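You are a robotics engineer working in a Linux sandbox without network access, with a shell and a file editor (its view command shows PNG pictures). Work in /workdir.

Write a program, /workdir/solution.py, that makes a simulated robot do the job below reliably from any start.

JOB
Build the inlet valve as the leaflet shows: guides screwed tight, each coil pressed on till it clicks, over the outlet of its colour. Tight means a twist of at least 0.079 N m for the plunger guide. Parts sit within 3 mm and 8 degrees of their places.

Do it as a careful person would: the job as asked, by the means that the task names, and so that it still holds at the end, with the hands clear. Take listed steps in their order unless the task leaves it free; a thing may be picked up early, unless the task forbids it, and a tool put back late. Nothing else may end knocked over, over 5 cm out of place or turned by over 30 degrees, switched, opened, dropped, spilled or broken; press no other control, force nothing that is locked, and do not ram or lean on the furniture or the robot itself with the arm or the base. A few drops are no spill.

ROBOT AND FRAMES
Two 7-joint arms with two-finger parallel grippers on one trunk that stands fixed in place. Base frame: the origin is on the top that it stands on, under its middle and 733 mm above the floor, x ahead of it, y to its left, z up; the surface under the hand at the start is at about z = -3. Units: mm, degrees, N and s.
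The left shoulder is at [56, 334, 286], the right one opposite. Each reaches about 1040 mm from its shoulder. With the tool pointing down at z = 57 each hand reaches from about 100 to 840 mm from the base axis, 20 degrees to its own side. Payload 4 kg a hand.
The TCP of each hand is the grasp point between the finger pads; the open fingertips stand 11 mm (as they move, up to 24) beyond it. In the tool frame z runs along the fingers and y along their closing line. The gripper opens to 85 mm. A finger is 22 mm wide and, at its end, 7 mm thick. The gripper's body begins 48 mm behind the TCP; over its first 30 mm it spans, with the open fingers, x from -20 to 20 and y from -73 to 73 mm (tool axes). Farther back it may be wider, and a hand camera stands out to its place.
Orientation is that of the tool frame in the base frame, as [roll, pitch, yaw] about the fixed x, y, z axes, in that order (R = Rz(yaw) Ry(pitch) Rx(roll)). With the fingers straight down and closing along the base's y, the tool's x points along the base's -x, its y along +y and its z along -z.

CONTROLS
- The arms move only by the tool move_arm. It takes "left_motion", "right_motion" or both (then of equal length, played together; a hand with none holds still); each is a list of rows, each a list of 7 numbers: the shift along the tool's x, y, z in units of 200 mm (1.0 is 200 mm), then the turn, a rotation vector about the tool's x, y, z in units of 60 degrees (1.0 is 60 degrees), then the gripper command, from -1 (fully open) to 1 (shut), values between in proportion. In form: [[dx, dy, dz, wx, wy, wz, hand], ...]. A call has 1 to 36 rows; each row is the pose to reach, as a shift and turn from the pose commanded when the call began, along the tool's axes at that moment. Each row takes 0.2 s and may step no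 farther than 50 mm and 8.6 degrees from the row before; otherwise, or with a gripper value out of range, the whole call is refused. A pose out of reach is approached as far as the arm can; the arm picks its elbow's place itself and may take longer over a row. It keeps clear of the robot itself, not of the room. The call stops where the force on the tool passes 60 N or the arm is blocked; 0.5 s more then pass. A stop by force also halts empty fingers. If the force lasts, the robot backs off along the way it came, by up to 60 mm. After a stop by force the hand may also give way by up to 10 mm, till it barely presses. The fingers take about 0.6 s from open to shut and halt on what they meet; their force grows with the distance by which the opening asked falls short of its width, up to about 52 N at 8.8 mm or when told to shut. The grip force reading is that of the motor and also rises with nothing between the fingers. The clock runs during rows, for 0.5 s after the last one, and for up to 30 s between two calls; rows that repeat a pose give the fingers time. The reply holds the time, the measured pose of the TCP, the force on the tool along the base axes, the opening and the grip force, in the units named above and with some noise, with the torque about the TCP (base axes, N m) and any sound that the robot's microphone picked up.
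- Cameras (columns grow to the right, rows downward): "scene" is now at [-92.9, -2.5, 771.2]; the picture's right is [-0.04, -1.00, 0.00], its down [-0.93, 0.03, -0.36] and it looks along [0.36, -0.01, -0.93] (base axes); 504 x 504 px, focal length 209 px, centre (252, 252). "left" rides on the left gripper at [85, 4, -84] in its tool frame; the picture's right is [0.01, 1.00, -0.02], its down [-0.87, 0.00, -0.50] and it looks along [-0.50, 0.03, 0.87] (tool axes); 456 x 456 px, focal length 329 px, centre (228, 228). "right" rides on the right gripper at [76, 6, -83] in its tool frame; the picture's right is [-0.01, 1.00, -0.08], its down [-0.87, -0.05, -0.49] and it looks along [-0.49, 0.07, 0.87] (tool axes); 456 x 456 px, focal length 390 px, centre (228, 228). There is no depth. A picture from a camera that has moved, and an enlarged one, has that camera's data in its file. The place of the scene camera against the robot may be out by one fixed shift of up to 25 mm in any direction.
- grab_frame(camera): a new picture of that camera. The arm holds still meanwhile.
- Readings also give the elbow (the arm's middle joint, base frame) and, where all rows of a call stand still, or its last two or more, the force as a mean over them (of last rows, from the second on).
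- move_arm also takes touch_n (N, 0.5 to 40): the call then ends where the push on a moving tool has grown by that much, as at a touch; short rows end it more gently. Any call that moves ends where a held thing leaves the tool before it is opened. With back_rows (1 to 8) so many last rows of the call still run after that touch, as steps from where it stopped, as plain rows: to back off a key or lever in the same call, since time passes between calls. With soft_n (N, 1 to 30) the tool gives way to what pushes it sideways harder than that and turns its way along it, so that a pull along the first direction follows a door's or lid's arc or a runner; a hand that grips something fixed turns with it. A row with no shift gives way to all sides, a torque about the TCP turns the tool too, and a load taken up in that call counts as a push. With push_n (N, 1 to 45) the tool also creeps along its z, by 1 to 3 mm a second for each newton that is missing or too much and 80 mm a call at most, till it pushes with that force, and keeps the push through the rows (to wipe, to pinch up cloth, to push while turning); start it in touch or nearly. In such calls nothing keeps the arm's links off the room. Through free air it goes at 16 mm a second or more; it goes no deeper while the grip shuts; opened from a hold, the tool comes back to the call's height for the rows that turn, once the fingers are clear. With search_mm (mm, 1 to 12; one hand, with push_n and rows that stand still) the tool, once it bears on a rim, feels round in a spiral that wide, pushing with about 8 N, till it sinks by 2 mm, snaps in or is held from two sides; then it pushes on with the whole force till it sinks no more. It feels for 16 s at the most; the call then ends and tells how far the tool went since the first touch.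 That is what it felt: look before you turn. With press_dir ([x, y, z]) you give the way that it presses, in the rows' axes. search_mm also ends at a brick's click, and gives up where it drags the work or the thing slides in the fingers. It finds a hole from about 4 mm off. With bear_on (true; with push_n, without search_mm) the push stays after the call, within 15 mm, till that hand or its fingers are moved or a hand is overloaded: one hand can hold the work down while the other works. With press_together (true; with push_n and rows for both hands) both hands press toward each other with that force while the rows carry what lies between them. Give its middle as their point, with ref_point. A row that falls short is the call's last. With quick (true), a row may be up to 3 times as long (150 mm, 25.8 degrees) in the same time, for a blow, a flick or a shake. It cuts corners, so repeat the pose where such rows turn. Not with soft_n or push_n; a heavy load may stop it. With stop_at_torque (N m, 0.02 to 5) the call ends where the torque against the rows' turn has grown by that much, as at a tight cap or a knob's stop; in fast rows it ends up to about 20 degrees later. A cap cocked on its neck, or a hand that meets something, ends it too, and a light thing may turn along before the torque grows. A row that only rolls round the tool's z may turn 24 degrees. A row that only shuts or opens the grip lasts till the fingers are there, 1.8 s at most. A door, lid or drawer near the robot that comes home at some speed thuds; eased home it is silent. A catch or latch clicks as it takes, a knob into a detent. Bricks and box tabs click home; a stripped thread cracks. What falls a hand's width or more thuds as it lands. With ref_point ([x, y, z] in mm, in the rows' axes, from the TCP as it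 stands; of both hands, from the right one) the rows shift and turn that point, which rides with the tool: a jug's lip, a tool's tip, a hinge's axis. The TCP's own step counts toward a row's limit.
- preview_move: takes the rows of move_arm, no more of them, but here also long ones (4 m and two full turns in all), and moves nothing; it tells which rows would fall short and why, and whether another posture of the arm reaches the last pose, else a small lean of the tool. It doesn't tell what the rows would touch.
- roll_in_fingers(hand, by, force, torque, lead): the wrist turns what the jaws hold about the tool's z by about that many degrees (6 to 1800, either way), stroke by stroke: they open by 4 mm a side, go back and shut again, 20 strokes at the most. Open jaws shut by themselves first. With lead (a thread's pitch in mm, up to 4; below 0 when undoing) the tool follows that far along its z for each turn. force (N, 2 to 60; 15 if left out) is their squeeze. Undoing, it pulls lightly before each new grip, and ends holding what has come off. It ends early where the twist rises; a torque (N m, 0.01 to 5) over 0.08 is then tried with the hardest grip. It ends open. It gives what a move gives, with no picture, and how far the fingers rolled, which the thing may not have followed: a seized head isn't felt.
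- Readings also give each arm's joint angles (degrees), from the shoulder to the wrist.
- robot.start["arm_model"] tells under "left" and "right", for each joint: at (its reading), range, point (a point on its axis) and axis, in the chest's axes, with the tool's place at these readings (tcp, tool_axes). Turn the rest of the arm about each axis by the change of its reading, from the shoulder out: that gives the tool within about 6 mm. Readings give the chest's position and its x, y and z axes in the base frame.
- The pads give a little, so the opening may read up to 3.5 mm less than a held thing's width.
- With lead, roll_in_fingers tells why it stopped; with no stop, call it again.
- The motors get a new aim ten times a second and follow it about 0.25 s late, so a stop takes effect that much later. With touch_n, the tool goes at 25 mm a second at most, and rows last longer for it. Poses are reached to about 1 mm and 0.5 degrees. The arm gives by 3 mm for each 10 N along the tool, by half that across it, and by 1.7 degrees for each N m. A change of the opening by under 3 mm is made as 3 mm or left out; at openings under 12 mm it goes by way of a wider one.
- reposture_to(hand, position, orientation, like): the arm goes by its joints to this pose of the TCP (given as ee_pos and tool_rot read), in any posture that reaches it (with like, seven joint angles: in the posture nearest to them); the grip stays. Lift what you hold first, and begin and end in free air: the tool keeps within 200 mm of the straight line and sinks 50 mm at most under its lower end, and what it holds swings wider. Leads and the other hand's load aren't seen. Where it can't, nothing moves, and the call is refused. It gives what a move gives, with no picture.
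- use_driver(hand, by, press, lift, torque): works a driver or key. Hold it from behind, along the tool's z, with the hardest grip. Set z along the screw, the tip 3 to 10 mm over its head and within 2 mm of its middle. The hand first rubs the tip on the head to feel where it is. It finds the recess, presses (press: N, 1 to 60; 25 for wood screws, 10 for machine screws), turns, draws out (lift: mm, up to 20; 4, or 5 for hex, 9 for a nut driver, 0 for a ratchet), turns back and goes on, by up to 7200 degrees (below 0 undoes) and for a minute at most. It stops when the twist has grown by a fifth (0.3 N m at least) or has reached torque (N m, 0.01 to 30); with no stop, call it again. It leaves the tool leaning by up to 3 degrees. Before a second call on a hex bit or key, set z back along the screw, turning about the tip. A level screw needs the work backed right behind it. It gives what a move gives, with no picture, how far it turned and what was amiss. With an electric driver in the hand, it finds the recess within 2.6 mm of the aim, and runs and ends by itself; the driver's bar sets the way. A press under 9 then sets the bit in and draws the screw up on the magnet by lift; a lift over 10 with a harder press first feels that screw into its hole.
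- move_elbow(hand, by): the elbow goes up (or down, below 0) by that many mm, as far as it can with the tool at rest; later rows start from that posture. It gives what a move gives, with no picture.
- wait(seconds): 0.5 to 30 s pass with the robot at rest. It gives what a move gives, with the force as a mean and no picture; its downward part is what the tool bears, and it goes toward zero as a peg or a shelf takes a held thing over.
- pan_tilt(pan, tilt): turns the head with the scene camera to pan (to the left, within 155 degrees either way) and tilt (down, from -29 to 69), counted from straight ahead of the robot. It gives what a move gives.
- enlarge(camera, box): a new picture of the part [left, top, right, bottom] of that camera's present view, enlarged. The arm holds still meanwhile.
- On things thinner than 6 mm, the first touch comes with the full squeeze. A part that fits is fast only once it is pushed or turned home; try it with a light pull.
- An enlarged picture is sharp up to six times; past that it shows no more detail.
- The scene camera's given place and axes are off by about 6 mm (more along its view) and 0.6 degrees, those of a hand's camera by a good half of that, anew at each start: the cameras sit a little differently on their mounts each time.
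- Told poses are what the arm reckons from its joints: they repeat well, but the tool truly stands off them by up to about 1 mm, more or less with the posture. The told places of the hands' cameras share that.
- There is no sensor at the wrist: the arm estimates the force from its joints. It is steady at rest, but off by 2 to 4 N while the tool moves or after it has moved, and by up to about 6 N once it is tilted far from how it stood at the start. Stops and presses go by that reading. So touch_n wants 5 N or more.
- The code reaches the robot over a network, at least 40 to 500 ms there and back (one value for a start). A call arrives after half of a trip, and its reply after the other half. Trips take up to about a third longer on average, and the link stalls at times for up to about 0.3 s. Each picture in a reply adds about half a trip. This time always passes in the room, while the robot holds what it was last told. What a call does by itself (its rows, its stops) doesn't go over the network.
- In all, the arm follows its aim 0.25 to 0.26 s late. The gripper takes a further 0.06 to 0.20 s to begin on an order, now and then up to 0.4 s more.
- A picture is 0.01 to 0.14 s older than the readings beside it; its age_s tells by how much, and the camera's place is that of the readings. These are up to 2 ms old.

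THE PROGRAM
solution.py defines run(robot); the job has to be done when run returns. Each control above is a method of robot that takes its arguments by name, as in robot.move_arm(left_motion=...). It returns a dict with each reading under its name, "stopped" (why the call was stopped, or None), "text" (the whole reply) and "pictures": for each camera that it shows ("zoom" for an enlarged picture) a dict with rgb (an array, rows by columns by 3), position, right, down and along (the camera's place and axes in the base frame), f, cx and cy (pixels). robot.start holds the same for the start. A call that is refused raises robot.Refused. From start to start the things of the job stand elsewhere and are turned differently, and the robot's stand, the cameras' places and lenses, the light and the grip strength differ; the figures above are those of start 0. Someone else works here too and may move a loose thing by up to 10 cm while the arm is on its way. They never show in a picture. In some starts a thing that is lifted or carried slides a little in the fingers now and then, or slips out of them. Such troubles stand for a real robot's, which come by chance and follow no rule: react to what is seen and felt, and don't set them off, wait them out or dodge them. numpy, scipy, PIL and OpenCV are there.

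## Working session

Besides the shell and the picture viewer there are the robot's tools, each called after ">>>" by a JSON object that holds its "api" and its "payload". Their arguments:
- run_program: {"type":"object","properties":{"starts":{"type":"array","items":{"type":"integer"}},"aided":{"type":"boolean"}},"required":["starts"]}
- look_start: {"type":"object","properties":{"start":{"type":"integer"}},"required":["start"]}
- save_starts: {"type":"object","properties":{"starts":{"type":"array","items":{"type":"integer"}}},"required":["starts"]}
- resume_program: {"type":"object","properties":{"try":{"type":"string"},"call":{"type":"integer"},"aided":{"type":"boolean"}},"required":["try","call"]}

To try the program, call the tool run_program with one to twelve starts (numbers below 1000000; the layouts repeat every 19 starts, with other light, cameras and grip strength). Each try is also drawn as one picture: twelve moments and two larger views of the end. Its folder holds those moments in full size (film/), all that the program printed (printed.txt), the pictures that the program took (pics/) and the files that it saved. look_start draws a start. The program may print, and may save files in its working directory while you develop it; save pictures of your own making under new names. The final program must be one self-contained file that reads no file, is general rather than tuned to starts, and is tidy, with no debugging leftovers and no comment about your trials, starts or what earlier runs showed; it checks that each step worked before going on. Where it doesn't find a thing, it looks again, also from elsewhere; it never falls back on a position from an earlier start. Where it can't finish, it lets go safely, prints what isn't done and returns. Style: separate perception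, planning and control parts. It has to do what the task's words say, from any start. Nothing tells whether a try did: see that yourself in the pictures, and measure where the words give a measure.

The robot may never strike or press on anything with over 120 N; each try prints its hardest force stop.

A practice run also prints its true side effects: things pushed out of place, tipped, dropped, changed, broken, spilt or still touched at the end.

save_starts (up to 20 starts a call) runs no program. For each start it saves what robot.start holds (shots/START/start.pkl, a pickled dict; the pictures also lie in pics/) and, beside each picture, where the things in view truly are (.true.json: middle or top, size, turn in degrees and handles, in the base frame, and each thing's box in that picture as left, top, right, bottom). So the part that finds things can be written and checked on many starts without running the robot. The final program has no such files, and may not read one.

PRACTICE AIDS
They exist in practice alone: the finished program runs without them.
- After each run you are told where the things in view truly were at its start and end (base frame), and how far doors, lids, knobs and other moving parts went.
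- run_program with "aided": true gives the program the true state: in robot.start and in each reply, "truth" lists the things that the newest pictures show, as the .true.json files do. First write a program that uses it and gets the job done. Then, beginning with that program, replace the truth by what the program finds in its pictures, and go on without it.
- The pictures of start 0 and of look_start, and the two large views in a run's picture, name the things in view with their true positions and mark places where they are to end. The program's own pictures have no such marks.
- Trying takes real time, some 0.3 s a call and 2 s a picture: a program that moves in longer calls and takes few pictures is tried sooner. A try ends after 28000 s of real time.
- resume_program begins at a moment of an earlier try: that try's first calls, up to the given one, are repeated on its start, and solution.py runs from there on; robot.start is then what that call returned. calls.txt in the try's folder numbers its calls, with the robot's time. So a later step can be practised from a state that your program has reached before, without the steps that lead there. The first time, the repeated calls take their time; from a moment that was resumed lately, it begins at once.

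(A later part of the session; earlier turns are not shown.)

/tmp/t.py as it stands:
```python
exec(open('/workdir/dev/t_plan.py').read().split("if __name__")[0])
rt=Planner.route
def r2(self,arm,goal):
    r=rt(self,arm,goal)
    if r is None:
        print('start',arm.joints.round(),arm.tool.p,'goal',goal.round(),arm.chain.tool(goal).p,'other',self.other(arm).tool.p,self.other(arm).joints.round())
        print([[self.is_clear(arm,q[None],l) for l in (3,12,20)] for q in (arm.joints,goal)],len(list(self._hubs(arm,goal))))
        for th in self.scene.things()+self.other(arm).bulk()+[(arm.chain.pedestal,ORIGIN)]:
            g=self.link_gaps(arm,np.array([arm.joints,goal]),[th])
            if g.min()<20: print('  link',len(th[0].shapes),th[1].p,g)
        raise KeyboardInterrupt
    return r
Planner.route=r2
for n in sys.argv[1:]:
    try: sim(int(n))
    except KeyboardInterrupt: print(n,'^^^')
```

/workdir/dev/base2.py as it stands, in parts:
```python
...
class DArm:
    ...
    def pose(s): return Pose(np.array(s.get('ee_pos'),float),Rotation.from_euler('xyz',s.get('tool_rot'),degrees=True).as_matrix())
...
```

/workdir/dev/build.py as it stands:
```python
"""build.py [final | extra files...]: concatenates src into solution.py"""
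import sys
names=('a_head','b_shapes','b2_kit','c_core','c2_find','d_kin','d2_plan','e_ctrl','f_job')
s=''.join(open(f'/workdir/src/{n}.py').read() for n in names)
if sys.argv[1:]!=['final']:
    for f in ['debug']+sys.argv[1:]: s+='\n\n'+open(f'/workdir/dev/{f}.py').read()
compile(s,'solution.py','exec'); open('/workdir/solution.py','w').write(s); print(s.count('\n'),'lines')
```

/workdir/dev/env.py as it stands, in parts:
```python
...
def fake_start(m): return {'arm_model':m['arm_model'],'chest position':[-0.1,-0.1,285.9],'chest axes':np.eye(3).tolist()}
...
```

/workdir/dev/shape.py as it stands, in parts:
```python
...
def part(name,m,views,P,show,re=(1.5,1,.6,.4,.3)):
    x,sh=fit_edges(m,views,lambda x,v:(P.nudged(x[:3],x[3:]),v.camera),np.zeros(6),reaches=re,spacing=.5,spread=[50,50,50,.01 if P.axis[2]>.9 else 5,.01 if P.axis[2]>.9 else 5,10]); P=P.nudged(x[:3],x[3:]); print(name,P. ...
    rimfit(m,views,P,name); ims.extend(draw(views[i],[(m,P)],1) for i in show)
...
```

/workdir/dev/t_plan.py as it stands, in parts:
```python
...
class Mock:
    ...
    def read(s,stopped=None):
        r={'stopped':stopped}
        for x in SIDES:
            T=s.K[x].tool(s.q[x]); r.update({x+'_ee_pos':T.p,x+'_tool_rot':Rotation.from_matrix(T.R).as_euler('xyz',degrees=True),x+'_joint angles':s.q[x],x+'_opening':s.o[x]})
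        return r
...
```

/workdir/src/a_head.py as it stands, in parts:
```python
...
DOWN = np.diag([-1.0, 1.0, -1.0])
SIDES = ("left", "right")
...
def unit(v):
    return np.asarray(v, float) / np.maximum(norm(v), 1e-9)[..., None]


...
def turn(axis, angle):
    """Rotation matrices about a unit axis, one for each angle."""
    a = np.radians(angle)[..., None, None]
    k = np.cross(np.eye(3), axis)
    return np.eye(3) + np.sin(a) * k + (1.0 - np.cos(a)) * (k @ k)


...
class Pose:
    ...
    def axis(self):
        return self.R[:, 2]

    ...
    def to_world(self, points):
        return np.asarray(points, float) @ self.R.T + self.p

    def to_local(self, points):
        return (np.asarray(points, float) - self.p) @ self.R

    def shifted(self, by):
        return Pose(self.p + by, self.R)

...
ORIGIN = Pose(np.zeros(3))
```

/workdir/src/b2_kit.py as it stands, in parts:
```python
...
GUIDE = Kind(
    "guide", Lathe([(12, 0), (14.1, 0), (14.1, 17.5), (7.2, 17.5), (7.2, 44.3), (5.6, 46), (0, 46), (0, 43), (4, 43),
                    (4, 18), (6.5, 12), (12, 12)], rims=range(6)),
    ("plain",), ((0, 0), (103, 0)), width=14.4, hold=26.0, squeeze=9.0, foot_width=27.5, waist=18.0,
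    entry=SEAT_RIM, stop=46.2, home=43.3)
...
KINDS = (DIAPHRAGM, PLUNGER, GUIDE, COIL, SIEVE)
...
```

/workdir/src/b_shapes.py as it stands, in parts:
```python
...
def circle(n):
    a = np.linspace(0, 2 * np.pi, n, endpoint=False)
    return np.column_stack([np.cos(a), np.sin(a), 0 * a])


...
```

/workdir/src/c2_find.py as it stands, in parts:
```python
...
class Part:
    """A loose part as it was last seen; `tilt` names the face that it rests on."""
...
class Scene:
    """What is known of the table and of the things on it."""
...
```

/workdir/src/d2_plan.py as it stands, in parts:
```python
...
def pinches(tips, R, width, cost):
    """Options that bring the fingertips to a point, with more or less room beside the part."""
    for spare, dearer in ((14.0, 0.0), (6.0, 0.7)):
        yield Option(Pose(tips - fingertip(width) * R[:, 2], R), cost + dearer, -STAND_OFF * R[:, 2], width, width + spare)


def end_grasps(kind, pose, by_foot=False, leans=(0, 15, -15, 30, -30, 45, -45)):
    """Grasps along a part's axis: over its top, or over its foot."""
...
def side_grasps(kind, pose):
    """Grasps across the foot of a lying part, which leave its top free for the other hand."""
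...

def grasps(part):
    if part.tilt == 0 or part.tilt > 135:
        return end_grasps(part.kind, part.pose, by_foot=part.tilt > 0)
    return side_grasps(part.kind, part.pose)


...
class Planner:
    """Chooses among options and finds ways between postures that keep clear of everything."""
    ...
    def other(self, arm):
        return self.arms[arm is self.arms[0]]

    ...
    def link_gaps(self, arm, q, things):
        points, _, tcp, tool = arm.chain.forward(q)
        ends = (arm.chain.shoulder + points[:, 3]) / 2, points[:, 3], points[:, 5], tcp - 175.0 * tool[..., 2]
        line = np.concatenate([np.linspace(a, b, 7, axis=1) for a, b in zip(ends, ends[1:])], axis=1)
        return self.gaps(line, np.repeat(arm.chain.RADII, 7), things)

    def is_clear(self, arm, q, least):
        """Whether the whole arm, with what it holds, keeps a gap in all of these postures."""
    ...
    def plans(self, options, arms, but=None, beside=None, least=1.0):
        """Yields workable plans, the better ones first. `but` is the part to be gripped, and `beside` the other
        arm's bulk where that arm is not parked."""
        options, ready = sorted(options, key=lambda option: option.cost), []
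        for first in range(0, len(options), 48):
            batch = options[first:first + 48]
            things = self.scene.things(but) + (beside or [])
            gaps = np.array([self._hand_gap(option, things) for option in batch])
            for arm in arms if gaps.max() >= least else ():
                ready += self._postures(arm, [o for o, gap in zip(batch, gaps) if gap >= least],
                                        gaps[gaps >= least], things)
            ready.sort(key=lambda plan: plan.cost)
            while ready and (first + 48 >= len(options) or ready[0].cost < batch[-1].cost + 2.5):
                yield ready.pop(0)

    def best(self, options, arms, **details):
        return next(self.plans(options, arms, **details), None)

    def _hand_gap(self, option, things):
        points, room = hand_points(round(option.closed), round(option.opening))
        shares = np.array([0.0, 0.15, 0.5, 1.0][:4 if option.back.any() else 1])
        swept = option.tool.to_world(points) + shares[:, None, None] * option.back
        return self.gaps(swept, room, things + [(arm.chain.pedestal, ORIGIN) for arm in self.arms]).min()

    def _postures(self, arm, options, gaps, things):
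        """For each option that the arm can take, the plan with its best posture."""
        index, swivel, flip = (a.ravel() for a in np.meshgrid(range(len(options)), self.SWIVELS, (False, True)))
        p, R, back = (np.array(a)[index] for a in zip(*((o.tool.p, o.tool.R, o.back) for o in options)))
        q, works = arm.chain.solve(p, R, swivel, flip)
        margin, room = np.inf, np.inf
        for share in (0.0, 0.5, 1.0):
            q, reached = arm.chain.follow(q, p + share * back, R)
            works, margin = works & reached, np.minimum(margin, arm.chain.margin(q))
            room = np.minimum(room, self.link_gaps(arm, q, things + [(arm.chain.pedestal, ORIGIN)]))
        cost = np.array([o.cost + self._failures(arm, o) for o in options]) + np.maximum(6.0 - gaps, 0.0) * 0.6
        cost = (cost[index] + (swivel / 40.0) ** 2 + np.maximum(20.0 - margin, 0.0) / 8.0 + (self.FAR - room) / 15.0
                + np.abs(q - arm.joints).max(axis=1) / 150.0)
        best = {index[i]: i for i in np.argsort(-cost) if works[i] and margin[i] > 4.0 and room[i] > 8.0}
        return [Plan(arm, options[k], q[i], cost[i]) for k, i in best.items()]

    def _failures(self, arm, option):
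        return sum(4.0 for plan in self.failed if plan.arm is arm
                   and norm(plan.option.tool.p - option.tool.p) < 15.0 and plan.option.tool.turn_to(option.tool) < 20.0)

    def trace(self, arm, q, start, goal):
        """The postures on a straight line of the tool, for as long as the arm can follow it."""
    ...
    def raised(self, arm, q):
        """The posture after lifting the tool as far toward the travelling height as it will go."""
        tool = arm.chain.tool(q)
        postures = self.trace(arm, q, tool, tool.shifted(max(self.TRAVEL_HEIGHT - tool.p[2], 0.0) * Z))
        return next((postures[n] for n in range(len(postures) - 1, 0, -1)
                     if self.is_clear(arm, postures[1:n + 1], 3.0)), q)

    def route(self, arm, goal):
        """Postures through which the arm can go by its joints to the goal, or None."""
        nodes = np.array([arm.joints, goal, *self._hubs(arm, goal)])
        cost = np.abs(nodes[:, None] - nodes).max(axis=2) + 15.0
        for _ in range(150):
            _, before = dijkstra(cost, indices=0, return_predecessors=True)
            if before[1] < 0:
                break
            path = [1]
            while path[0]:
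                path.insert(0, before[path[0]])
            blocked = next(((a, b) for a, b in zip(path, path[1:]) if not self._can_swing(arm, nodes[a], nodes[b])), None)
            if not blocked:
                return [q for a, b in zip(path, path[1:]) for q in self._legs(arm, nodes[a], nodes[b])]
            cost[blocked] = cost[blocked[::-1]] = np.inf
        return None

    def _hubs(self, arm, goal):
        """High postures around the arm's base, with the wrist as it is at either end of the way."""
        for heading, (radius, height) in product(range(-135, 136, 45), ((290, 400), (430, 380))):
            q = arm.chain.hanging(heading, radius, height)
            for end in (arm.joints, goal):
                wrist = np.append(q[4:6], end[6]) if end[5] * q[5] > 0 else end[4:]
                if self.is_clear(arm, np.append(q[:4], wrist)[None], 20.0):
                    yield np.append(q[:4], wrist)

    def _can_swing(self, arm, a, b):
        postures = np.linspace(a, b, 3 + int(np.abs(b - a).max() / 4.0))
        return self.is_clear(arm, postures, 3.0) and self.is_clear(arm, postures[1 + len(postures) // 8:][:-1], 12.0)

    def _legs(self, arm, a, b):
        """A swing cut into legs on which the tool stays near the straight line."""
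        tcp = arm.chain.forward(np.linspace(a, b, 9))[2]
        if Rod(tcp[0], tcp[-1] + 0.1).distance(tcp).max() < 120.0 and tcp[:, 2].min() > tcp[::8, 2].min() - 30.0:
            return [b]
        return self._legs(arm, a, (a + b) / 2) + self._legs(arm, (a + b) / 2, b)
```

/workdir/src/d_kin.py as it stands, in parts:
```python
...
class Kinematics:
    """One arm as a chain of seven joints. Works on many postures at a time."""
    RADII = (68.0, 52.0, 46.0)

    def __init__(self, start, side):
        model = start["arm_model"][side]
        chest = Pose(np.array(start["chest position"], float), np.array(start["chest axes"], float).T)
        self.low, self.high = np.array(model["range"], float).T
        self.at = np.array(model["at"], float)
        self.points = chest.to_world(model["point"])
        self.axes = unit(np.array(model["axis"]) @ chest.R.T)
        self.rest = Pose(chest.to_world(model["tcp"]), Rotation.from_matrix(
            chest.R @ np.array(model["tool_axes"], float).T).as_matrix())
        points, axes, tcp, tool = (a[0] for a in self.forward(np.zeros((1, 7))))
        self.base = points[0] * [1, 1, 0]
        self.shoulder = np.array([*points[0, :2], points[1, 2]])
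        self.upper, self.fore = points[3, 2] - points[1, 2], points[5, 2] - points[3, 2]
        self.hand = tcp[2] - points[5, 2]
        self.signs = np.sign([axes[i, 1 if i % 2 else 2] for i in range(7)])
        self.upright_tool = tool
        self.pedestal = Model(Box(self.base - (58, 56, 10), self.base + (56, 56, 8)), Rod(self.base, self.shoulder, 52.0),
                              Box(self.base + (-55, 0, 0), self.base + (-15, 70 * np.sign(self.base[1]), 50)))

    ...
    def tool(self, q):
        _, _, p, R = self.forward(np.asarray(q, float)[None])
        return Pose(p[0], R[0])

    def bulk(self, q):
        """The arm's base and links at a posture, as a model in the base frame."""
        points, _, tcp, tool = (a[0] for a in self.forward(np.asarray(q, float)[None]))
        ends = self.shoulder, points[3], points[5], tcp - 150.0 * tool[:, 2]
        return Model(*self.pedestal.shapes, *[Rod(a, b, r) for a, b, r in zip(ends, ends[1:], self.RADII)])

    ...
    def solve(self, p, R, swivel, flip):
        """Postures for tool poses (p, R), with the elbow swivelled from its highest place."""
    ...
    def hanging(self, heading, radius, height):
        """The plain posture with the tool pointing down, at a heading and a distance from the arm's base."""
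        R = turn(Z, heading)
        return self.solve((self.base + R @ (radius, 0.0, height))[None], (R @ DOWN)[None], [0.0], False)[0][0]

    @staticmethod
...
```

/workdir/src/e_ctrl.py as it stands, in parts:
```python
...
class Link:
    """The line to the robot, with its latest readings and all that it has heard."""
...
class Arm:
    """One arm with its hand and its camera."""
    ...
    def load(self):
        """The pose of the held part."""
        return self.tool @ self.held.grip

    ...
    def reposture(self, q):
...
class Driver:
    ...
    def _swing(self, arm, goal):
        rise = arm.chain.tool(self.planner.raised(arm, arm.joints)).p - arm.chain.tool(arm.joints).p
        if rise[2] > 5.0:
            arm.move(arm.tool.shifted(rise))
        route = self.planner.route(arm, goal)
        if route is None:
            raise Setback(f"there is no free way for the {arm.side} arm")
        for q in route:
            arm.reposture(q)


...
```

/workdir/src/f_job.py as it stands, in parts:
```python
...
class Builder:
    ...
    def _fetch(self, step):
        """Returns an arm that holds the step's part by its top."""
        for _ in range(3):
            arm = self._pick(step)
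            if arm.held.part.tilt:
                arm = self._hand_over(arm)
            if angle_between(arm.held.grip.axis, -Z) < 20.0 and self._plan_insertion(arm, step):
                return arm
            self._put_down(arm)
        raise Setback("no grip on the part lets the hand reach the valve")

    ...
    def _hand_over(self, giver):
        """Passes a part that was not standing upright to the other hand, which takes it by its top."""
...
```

View /workdir/dev/f98.jpg

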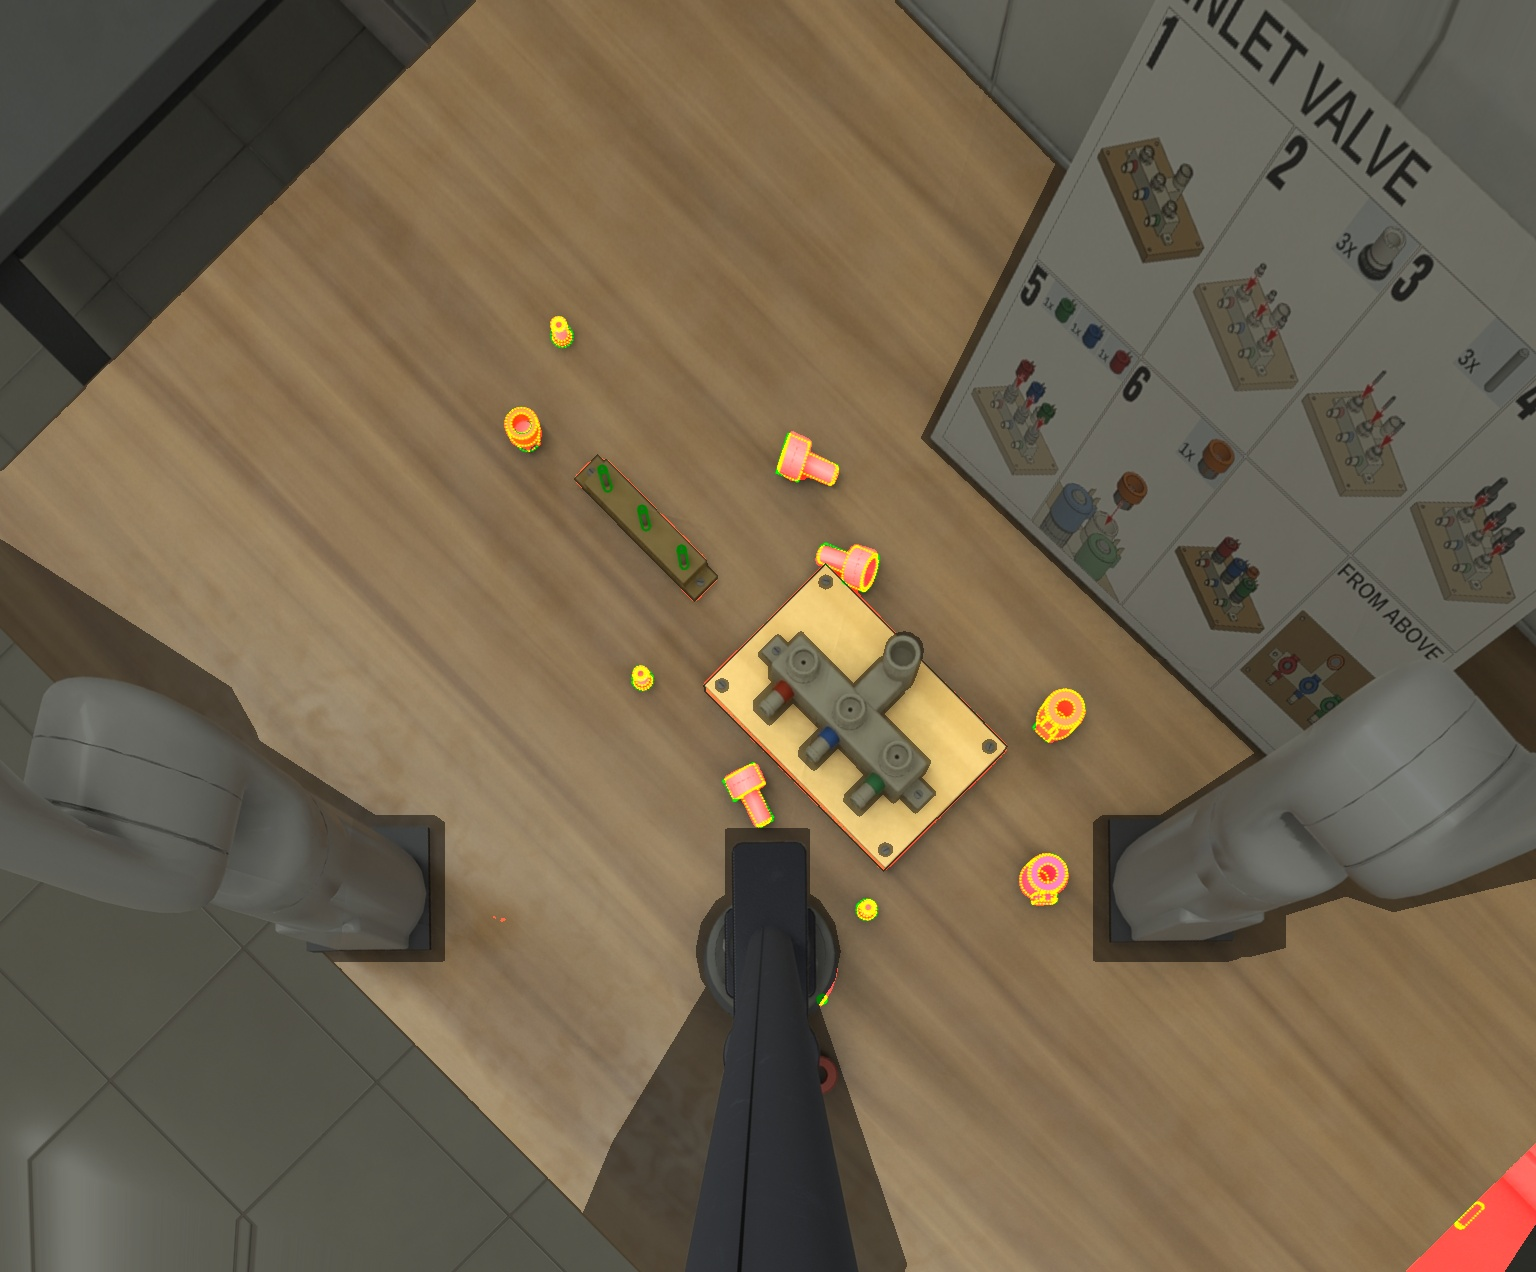

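```bash
cd /workdir && export OMP_NUM_THREADS=1 && python3 - <<'E'
import re
p='src/d2_plan.py'; s=open(p).read()
s=s.replace('''        options, ready = sorted(options, key=lambda option: option.cost), []
        for first in range(0, len(options), 48):
            batch = options[first:first + 48]
            things = self.scene.things(but) + (beside or [])
            gaps = np.array([self._hand_gap(option, things) for option in batch])
            for arm in arms if gaps.max() >= least else ():
                ready += self._postures(arm, [o for o, gap in zip(batch, gaps) if gap >= least],
                                        gaps[gaps >= least], things)
''','''        options, ready = sorted(options, key=lambda option: option.cost), []
        things = self.scene.things(but) + (beside or []) + [(arm.chain.pedestal, ORIGIN) for arm in self.arms]
        for first in range(0, len(options), 48):
            batch = options[first:first + 48]
            free = [(option, gap) for option in batch if (gap := self._hand_gap(option, things)) >= least]
            for arm in arms if free else ():
                parked = [] if beside else self.other(arm).bulk(self.other(arm).parking)
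                ready += self._postures(arm, *zip(*free), things + parked)
''')
s=s.replace("return self.gaps(swept, room, things + [(arm.chain.pedestal, ORIGIN) for arm in self.arms]).min()","return self.gaps(swept, room, things).min()")
s=s.replace("self.link_gaps(arm, q, things + [(arm.chain.pedestal, ORIGIN)]))\n        cost = np.array([o.cost + self._failures(arm, o) for o in options]) + np.maximum(6.0 - gaps, 0.0) * 0.6",
"self.link_gaps(arm, q, things))\n        cost = np.array([o.cost + self._failures(arm, o) + 0.6 * max(6.0 - gap, 0.0) for o, gap in zip(options, gaps)])")
s=s.replace("((290, 400), (430, 380))","((210, 400), (400, 380))")
open(p,'w').write(s)
p='src/e_ctrl.py'; s=open(p).read()
s=s.replace('''    for share in (0.0, 0.5, 1.0):
        arm.reposture(np.append(share * arm.parking[0], arm.parking[1:]))''','''    for heading in (0.0, 45.0, 90.0):
        arm.reposture(arm.chain.hanging(heading * np.sign(arm.chain.base[1]), 210.0, 400.0))
    arm.reposture(arm.parking)''')
open(p,'w').write(s)
E
grep -n "margin\|\.low\|\.high" src/d_kin.py src/d2_plan.py | head -20
python3 - <<'E'
exec(open('/workdir/dev/env.py').read())
m=pickle.load(open('/workdir/data/m95.pkl','rb')); K=Kinematics(fake_start(m),'right'); print(K.low,K.high,K.upper,K.fore,K.hand,K.shoulder); print(K.hanging(0,210,400),K.hanging(-45,210,400),K.hanging(-105,290,400))
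E
(python3 /tmp/t.py 95 96 97 > /tmp/a.txt 2>&1 & python3 /tmp/t.py 98 101 106 > /tmp/b.txt 2>&1; wait); cat /tmp/a.txt /tmp/b.txt
```

```text
src/d_kin.py:13:        self.low, self.high = np.array(model["range"], float).T
src/d_kin.py:91:    def margin(self, q):
src/d_kin.py:93:        return np.minimum(q - self.low, self.high - q).min(axis=-1)
src/d2_plan.py:175:        margin, room = np.inf, np.inf
src/d2_plan.py:178:            works, margin = works & reached, np.minimum(margin, arm.chain.margin(q))
src/d2_plan.py:181:        cost = (cost[index] + (swivel / 40.0) ** 2 + np.maximum(20.0 - margin, 0.0) / 8.0 + (self.FAR - room) / 15.0
src/d2_plan.py:183:        best = {index[i]: i for i in np.argsort(-cost) if works[i] and margin[i] > 4.0 and room[i] > 8.0}
src/d2_plan.py:196:            if not reached[0] or arm.chain.margin(q)[0] < 3.0:
[-175. -126. -175.    2. -175. -117. -175.] [175. 126. 175. 145. 175. 117. 175.] 420.80992359778963 314.39544095934843 309.50004724293126 [  59.9 -330.1  285.9]
[  -0.06  -14.29    0.2   101.41    0.05   92.88 -179.74] [ -45.06  -14.29    0.2   101.41    0.05   92.88 -179.74] [-105.11   -3.31    0.14   92.67    0.     90.63 -179.76]
start [ 33.  27. -20.  87.  10.  67. -53.] [383.23 -11.56 230.  ] goal [ 73.  48.   1.  66. -14.  56.  54.] [ 198.7  -312.41  139.7 ] other [ -15.08 -610.24  400.  ] [-105.   -3.    0.   93.    0.   91.  120.]
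[[np.True_, np.True_, np.True_], [np.False_, np.False_, np.False_]] 28
95 ^^^
guide over the green outlet: no guide could be gripped
guide over the green outlet: no guide could be gripped
96 cpu 35 robot 443 rep 24 dR0.0/0.0 dR0.0/0.1 dR0.0/0.1 pR0.0/0.1 pR0.0/0.0 pR0.0/0.0 gR0.9/1.0 gL0.0/0.0t50 gL2.8/5.2t19 gR0.0/0.0t50 FAIL cR0.0/0.6 cL0.0/0.0 cL0.0/0.2 sR2.1/3.9t15 DOWN sR0.0/0.2
97 cpu 21 robot 498 rep 36 dL0.0/0.0 dL0.0/0.6 dL12.2/14.5t45 DOWN dL0.0/0.2 pR0.0/0.0 pR0.0/0.0 pR0.0/0.0 gR1.8/2.5t16 gL0.0/0.0t50 gL0.8/1.0t16 gR0.0/0.0t50 gR0.6/0.7 gL0.0/0.0t50 cL2.1/2.2t15 cL0.0/1.6 cL0.0/0.1 sL0.0/0.1
start [ 67.  -3.  -0. 125.  -0.  58. -52.] [ 154.8 -101.   230. ] goal [ 118.   15.  -23.  126.   31.   44. -108.] [-116.25  -63.49  158.94] other [-15.12 610.01 400.  ] [-105.   -3.    0.   93.    0.   91.  -40.]
[[np.True_, np.True_, np.True_], [np.True_, np.False_, np.False_]] 22
98 ^^^
101 cpu 19 robot 610 rep 53 dR2.1/2.5t15 DOWN dR0.0/0.5 dL0.0/0.0 dL1.3/3.9 pR0.0/0.0 pR2.1/3.3t15 pR8.6/10.5t29 DOWN pR0.0/0.1 gR2.8/2.9t19 gL0.0/1.9t70 gR0.6/0.7 gL0.0/1.6t50 gR1.4/4.1 gL0.0/1.9t70 cL2.1/2.2t15 cR0.0/0.0 cL0.0/0.0 sL0.0/0.0
106 cpu 12 robot 487 rep 38 dL0.0/0.0 dL0.0/0.6 dR1.3/3.9 pR0.0/0.1 pR0.0/0.1 gR1.4/2.2 gL0.0/0.0t50 gL0.8/1.1t16 gR0.0/0.0t50 gR0.6/0.7 gL0.0/0.0t50 cL2.1/2.4t15 cL0.0/0.7 cL0.0/0.1 sL2.1/2.1t15 DOWN sL0.0/0.0
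```

View /workdir/dev/f96.jpg

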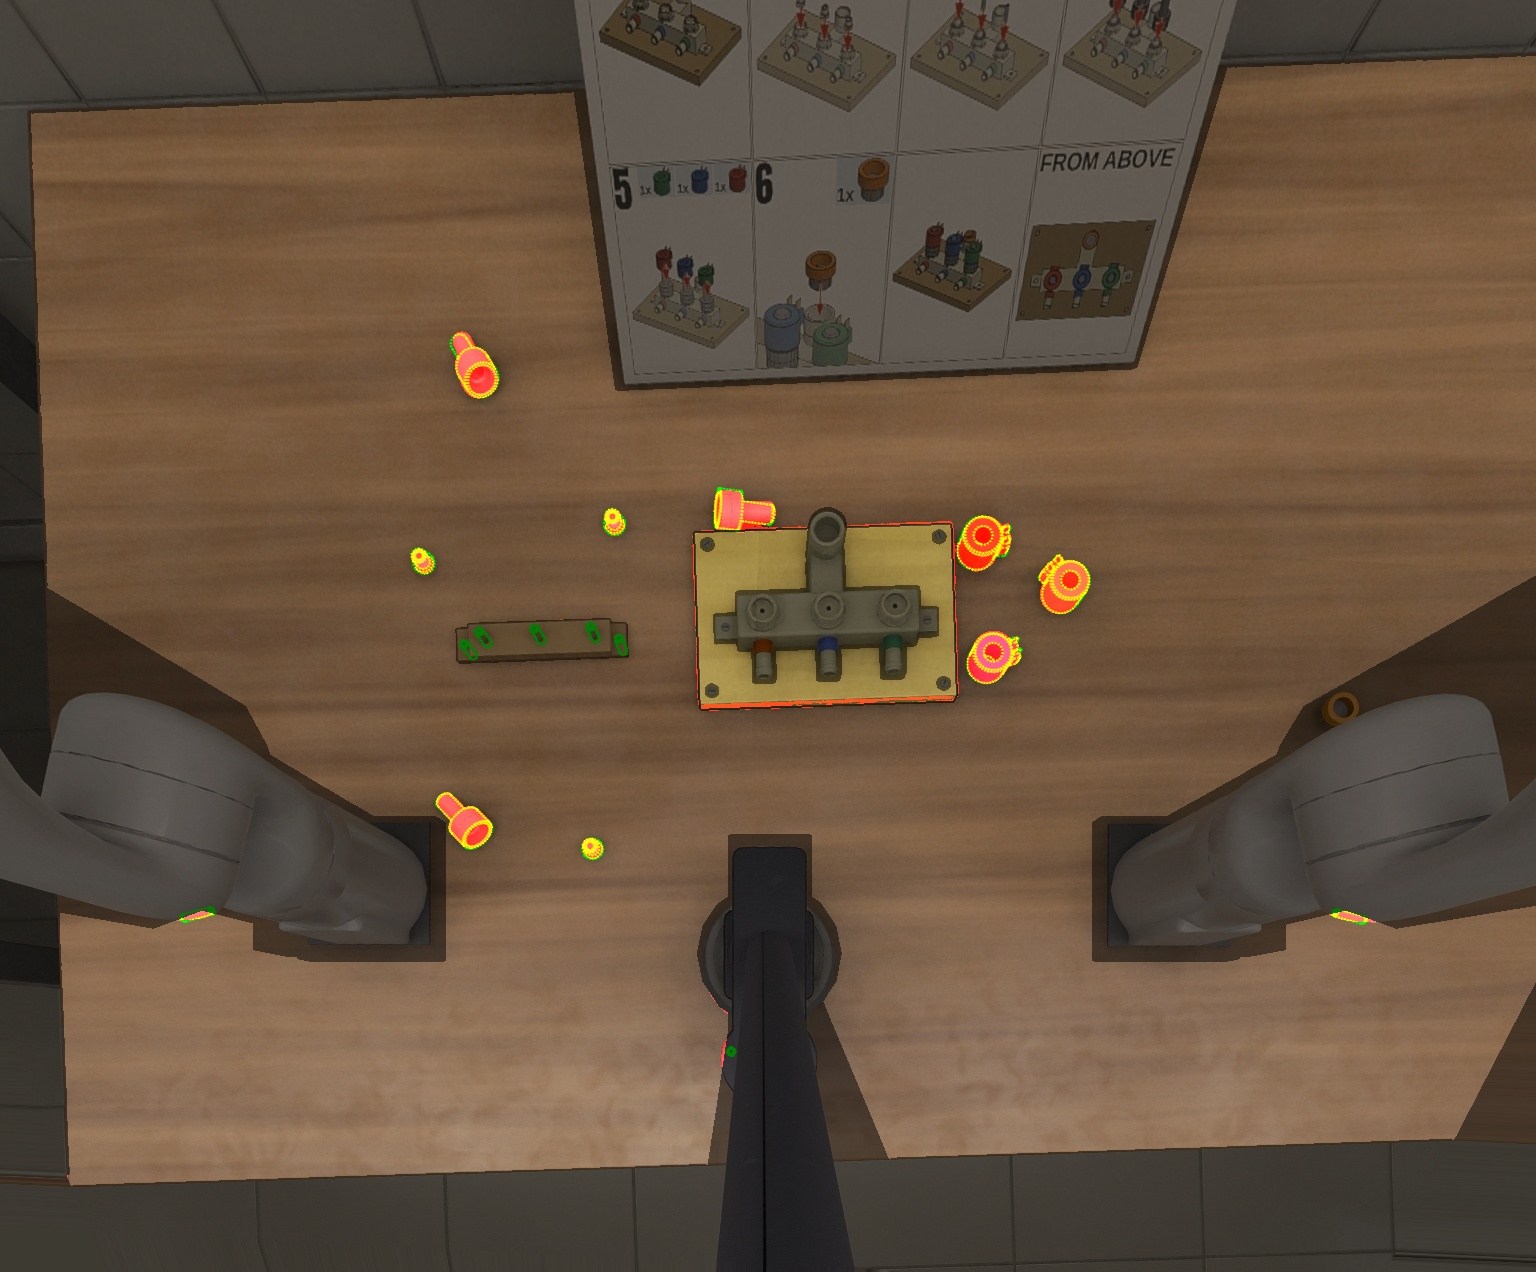

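```bash
cd /workdir && export OMP_NUM_THREADS=1 && cat > /tmp/u.py <<'E'
exec(open('/workdir/dev/t_plan.py').read().split("if __name__")[0])
n=96
m=pickle.load(open(f'/workdir/data/m{n}.pkl','rb')); _,V,K,Lf=[Pose(*a) for a in pickle.load(open(f'/workdir/data/w{n}.pkl','rb'))]
S=Scene(V,Lf); S.rack=K; kinds={k.name:k for k in KINDS}
S.loose=[Part(kinds[k],c,Pose(p,R),t,s) for k,c,p,R,t,s in pickle.load(open(f'/workdir/data/p{n}.pkl','rb')) if t<135]
R=Mock(m); link=Link(R); arms=[Arm(link,x) for x in SIDES]; P=Planner(S,arms)
for g in S.loose:
    if g.kind is GUIDE:
        print(g.pose.p,V.to_local(g.pose.p),V.R.T@g.pose.axis)
        O=list(grasps(g)); gaps=np.array([P._hand_gap(o,S.things(g)) for o in O]); print(np.sort(gaps)[::-1][:8]); b=P.best(O,arms,but=g); print(b and (b.cost,b.arm.side))
import glob
for s in (3,22,41,60):
    f=glob.glob(f'/workdir/shots/{s}/**/*scene*.true.json',recursive=True)[0]; t=json.load(open(f)); t=t if isinstance(t,list) else t[list(t)[0]]
    print(s,[(x['name'][:9],np.round(x.get('centre',[0,0]))[:2].astype(int).tolist(),x.get('yaw')) for x in t if 'guide' in x['name'] or 'coil' in x['name']])
E
python3 /tmp/u.py
```

```text
[471.23 233.69  15.68] [207.39 274.04  17.68] [ 0.86  0.46 -0.22]
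[40. 40. 40. 40. 40. 40. 40. 40.]
(np.float64(1.648557702506309), 'left')
[100.73 237.23  15.68] [-162.8   289.51   17.68] [ 0.71  0.67 -0.22]
[40. 40. 40. 40. 40. 40. 40. 40.]
None
[367.05  41.39  15.68] [97.07 85.2  17.68] [-0.03 -0.97 -0.22]
[4.17 4.17 4.17 4.17 2.32 2.32 2.32 2.32]
(np.float64(5.610659269724665), 'left')Traceback (most recent call last):
  File "/tmp/u.py", line 14, in <module>
    print(s,[(x['name'][:9],np.round(x.get('centre',[0,0]))[:2].astype(int).tolist(),x.get('yaw')) for x in t if 'guide' in x['name'] or 'coil' in x['name']])
                                                                                                            ^
TypeError: 'float' object is not iterable
```

```bash
cd /workdir && export OMP_NUM_THREADS=1 && python3 - <<'E'
p='src/d2_plan.py'; s=open(p).read()
s=s.replace('''            free = [(option, gap) for option in batch if (gap := self._hand_gap(option, things)) >= least]
            for arm in arms if free else ():
                parked = [] if beside else self.other(arm).bulk(self.other(arm).parking)
                ready += self._postures(arm, *zip(*free), things + parked)
''','''            free = [(option, gap) for option in batch if (gap := self._hand_gap(option, things)) >= least]
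            for arm in arms:
                parked = [] if beside else self.other(arm).bulk(self.other(arm).parking)
                usable = [(option, gap) for option, gap in free if self._hand_gap(option, parked) >= 5.0]
                ready += self._postures(arm, *zip(*usable), things + parked) if usable else []
''')
s=s.replace('''def grasps(part):
    if part.tilt == 0 or part.tilt > 135:
        return end_grasps(part.kind, part.pose, by_foot=part.tilt > 0)
    return side_grasps(part.kind, part.pose)
''','''def lengthwise_grasps(kind, pose):
    """Grasps by the two ends of a lying part, which serve only to move it to an easier place."""
    along = unit(pose.axis * (1, 1, 0))
    low = (pose.to_world(kind.model.corners) @ Z).min()
    middle = pose.to_world(kind.shell.middle) * (1, 1, 0) + low * Z
    for lean, y in product((0, 15, -15, 30, -30, 42, -42), (along, -along)):
        R = np.column_stack([np.cross(y, -Z), y, -Z]) @ turn(Y, lean)
        tips = middle + (2.5 + 11.0 * abs(R[2, 0])) * Z + 3.0 * R[:, 2] * (1, 1, 0)
        yield from pinches(tips, R, kind.length + 1.0, 9.0 + abs(lean) / 10.0)


def grasps(part):
    if part.tilt == 0 or part.tilt > 135:
        return end_grasps(part.kind, part.pose, by_foot=part.tilt > 0)
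    return [*side_grasps(part.kind, part.pose), *lengthwise_grasps(part.kind, part.pose)]
''')
s=s.replace('''        tool = arm.chain.tool(q)
        postures = self.trace(arm, q, tool, tool.shifted(max(self.TRAVEL_HEIGHT - tool.p[2], 0.0) * Z))
        return next((postures[n] for n in range(len(postures) - 1, 0, -1)
                     if self.is_clear(arm, postures[1:n + 1], 3.0)), q)
''','''        tool, ends = arm.chain.tool(q), [q]
        rise = self.TRAVEL_HEIGHT - tool.p[2]
        for aside in [ORIGIN.p, *(0.7 * circle(8))] if rise > 5.0 else []:
            postures = self.trace(arm, q, tool, tool.shifted(rise * (Z + aside)))
            if len(postures) > 1 and self.is_clear(arm, postures[1:], 3.0):
                ends.append(postures[-1])
                if arm.chain.tool(ends[-1]).p[2] > self.TRAVEL_HEIGHT - 30.0 and self.is_clear(arm, postures[-1:], 15.0):
                    return ends[-1]
        return max(ends, key=lambda end: arm.chain.tool(end).p[2])
''')
s=s.replace("self.is_clear(arm, postures[1 + len(postures) // 8:][:-1], 12.0)","self.is_clear(arm, postures[edge:-edge], 12.0)")
s=s.replace('''np.abs(b - a).max() / 4.0))
''','''np.abs(b - a).max() / 4.0))
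        edge = 1 + len(postures) // 6
''')
open(p,'w').write(s)
p='src/d_kin.py'; s=open(p).read()
s=s.replace('''        return self.solve((self.base + R @ (radius, 0.0, height))[None], (R @ DOWN)[None], [0.0], False)[0][0]
''','''        q, _ = self.solve((self.base + R @ (radius, 0.0, height))[None], (R @ DOWN)[None], [0.0], False)
        return np.append(q[0, :6], 140.0)
''')
s=s.replace('''        self.at = np.array(model["at"], float)
''','''        self.low[3] = max(self.low[3], self.LEAST_BEND)
        self.at = np.array(model["at"], float)
''').replace('''    RADII = (68.0, 52.0, 46.0)
''','''    RADII = (68.0, 52.0, 46.0)
    LEAST_BEND = 14.0
''')
open(p,'w').write(s)
p='src/f_job.py'; s=open(p).read()
s=s.replace('''            if arm.held.part.tilt:
                arm = self._hand_over(arm)''','''            if arm.held.part.tilt and abs(arm.held.grip.axis[1]) < 0.5:
                arm = self._hand_over(arm)''')
open(p,'w').write(s)
p='src/e_ctrl.py'; s=open(p).read()
s=s.replace("        if rise[2] > 5.0:\n","        if rise[2] > 5.0:\n")
open(p,'w').write(s)
E
(python3 /tmp/t.py 95 96 112 > /tmp/a.txt 2>&1 & python3 /tmp/t.py 98 113 > /tmp/b.txt 2>&1; wait); cat /tmp/a.txt /tmp/b.txt; python3 dev/build.py; head -c 900 shots/3/pics/*scene*.true.json
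```

```text
95 cpu 14 robot 445 rep 28 dR0.0/0.1 dR0.0/1.0 dR0.0/0.2 pR0.0/0.0 pR0.0/0.0 pR0.0/0.0 gL0.6/0.7 gR0.0/0.0t50 gR0.6/0.8 gL0.0/0.0t50 gL0.6/0.8 gR0.0/0.0t50 cL0.0/0.0 cL0.0/0.1 sL2.1/2.2t15 DOWN sL0.0/0.0
96 cpu 18 robot 479 rep 22 dR0.0/0.0 dR0.0/0.1 dR0.0/0.1 pR0.0/0.1 pR0.0/0.0 pR0.0/0.0 gR10.5/10.6t15 DOWN gR0.6/0.7 gL0.0/0.0t50 gL0.6/0.8 gR0.0/0.0t50 gR2.9/5.2t24 gL0.0/0.0t50 cL0.0/0.0 cL0.0/0.0 cL0.0/0.2 sR2.1/3.8t15 DOWN sR0.0/0.2
112 cpu 18 robot 540 rep 45 dR0.0/0.7 dL0.0/1.9 dL0.0/0.5 pR0.0/0.0 pR0.0/0.0 pR0.0/1.6 gR0.8/1.1t16 gL0.0/0.0t50 gR0.6/0.7 gL0.0/0.0t50 gL2.8/4.0t19 gR0.0/0.0t50 cR10.7/11.7t45 DOWN cR0.0/0.0 cL0.0/0.0 cL0.8/0.8 sL0.0/0.0
start [ 67.  -3.  -0. 125.  -0.  58. -52.] [ 154.8 -101.   230. ] goal [117.  15. -25. 108.  25.  60. -99.] [-163.15  -16.59  230.  ] other [-15.12 610.01 400.  ] [-105.   -3.    0.   93.    0.   91.  -40.]
[[np.True_, np.True_, np.True_], [np.True_, np.True_, np.False_]] 22
98 ^^^
113 cpu 14 robot 483 rep 35 dL0.0/0.0 dL0.0/0.1 dL0.0/0.0 pR0.0/0.0 pR0.0/0.0 pR0.0/0.8 gR0.6/0.8 gL0.0/0.0t50 gL0.8/1.6t16 gR0.0/0.0t50 gR0.9/1.3 gL0.0/0.0t50 cL0.0/0.3 cL0.0/0.6 cL5.0/5.1t15 sR0.0/2.4
1924 lines
{"time_s": 0.0, "things": [{"name": "steel plunger", "centre": [393.0, 130.0, 13.0], "size": [6.0, 6.0, 26.0], "yaw": -136.0, "tilt": 0, "foot_top_z": [0.0, 26.0]}, {"name": "valve diaphragm", "centre": [521.0, 167.0, 3.0], "size": [16.0, 16.0, 14.0], "yaw": -8.0, "tilt": 0, "foot_top_z": [-4.0, 10.0]}, {"name": "steel plunger", "centre": [361.0, 99.0, 13.0], "size": [6.0, 6.0, 26.0], "yaw": -136.0, "tilt": 0, "foot_top_z": [0.0, 26.0]}, {"name": "steel plunger", "centre": [328.0, 67.0, 13.0], "size": [6.0, 6.0, 26.0], "yaw": -136.0, "tilt": 0, "foot_top_z": [0.0, 26.0]}, {"name": "inlet sieve", "centre": [436.0, 196.0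, 6.0], "size": [24.0, 24.0, 20.0], "yaw": 125.0, "tilt": 0, "foot_top_z": [-4.0, 16.0], "box": [162, 237, 169, 243]}, {"name": "plunger guide", "centre": [325.0, -65.0, 8.0], "size": [27.0, 27.0, 46.0], "yaw": 66.0, "tilt": 103, "foot_top_z": [-11.0, 26.0], "box": [221, 23
```

```bash
cd /workdir && export OMP_NUM_THREADS=1 && python3 - <<'E'
p='src/d2_plan.py'; s=open(p).read()
a=s.index("        for _ in range(150):"); b=s.index("    def _hubs")
s=s[:a]+'''        is_free = lru_cache(None)(lambda a, b: self._can_swing(arm, nodes[a], nodes[b]))
        while True:
            _, before = dijkstra(cost, indices=0, return_predecessors=True)
            if before[1] < 0:
                return None
            path = [1]
            while path[0]:
                path.insert(0, before[path[0]])
            swings = list(zip(path, path[1:]))
            blocked = next((swing for swing in reversed(swings) if not is_free(*swing)), None)
            if not blocked:
                return [q for a, b in swings for q in self._legs(arm, nodes[a], nodes[b])]
            cost[blocked] = cost[blocked[::-1]] = np.inf

'''+s[b:]
s=s.replace("(swing for swing in reversed(swings) if not is_free(*swing))","(ends for ends in reversed(swings) if not is_free(*ends))")
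open(p,'w').write(s)
E
python3 /tmp/t.py 98; python3 dev/build.py
```

```text
start [ 67.  -3.  -0. 125.  -0.  58. -52.] [ 154.8 -101.   230. ] goal [117.  15. -25. 108.  25.  60. -99.] [-163.15  -16.59  230.  ] other [-15.12 610.01 400.  ] [-105.   -3.    0.   93.    0.   91.  -40.]
[[np.True_, np.True_, np.True_], [np.True_, np.True_, np.False_]] 22
98 ^^^
1925 lines
```

>>> {"api": "run_program", "payload": {"starts": [0], "aided": true}}

```text
start 0: the program ran to its end; ended at 2803 s after 1959 calls; force stops 0; side effects: none; picture: runs/023_start0/film.png
truly, at the start (base frame, mm): steel plunger middle [391.0, 269.0, 14.0], turned -92.0 degrees; valve diaphragm middle [309.0, 77.0, 4.0], turned 160.0 degrees; steel plunger middle [390.0, 224.0, 14.0], turned -92.0 degrees; valve diaphragm middle [396.0, -134.0, 4.0], turned 44.0 degrees; steel plunger middle [389.0, 179.0, 14.0], turned -92.0 degrees; inlet sieve middle [184.0, -342.0, 7.0], turned -42.0 degrees; plunger guide middle [472.0, 163.0, 9.0], turned 116.0 degrees; red valve coil middle [206.0, -181.0, 10.0], turned -19.0 degrees; plunger guide middle [471.0, 398.0, 9.0], turned 136.0 degrees; blue valve coil middle [278.0, -85.0, 10.0], turned -53.0 degrees; plunger guide middle [548.0, 244.0, 9.0], turned 128.0 degrees; green valve coil middle [508.0, -16.0, 10.0], turned -87.0 degrees; inlet valve leaflet middle [688.0, -100.0, 129.0], turned -98.0 degrees
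truly, at the end (base frame, mm): valve diaphragm middle [382.0, -63.0, 50.0], turned -58.0 degrees; steel plunger middle [381.0, -64.0, 62.0], turned -124.0 degrees; inlet sieve middle [184.0, -342.0, 7.0], turned -42.0 degrees; plunger guide middle [383.0, -11.0, 63.0], turned 180.0 degrees; red valve coil middle [206.0, -181.0, 10.0], turned -19.0 degrees; plunger guide middle [384.0, 41.0, 63.0], turned 140.0 degrees; blue valve coil middle [278.0, -85.0, 10.0], turned -53.0 degrees; plunger guide middle [394.0, 232.0, 20.0], turned -163.0 degrees; green valve coil middle [508.0, -16.0, 10.0], turned -87.0 degrees
guide over the red outlet: reposture_to was refused: it found no way there; nothing moved
guide over the red outlet: reposture_to was refused: it found no way there; nothing moved
guide over the red outlet: reposture_to was refused: it found no way there; nothing moved
guide over the red outlet: reposture_to was refused: it found no way there; nothing moved
guide over the red outlet: reposture_to was refused: it found no way there; nothing moved
guide over the red outlet: reposture_to was refused: it found no way there; nothing moved
guide over the red outlet: reposture_to was refused: it found no way there; nothing moved
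guide over the green outlet: the guide was not seen in the other hand
guide over the green outlet: the guide is no longer in the fingers
guide over the green outlet: no guide could be gripped
guide over the green outlet: there is no free way for the left arm
guide over the green outlet: no guide could be gripped
guide over the green outlet: no guide could be gripped
guide over the green outlet: there is no free way for the right arm
guide over the green outlet: no guide was found
Not done: guide over the green outlet, coil over the red outlet, coil over the blue outlet, coil over the green outlet, sieve in the inlet.
real 2159 s
```

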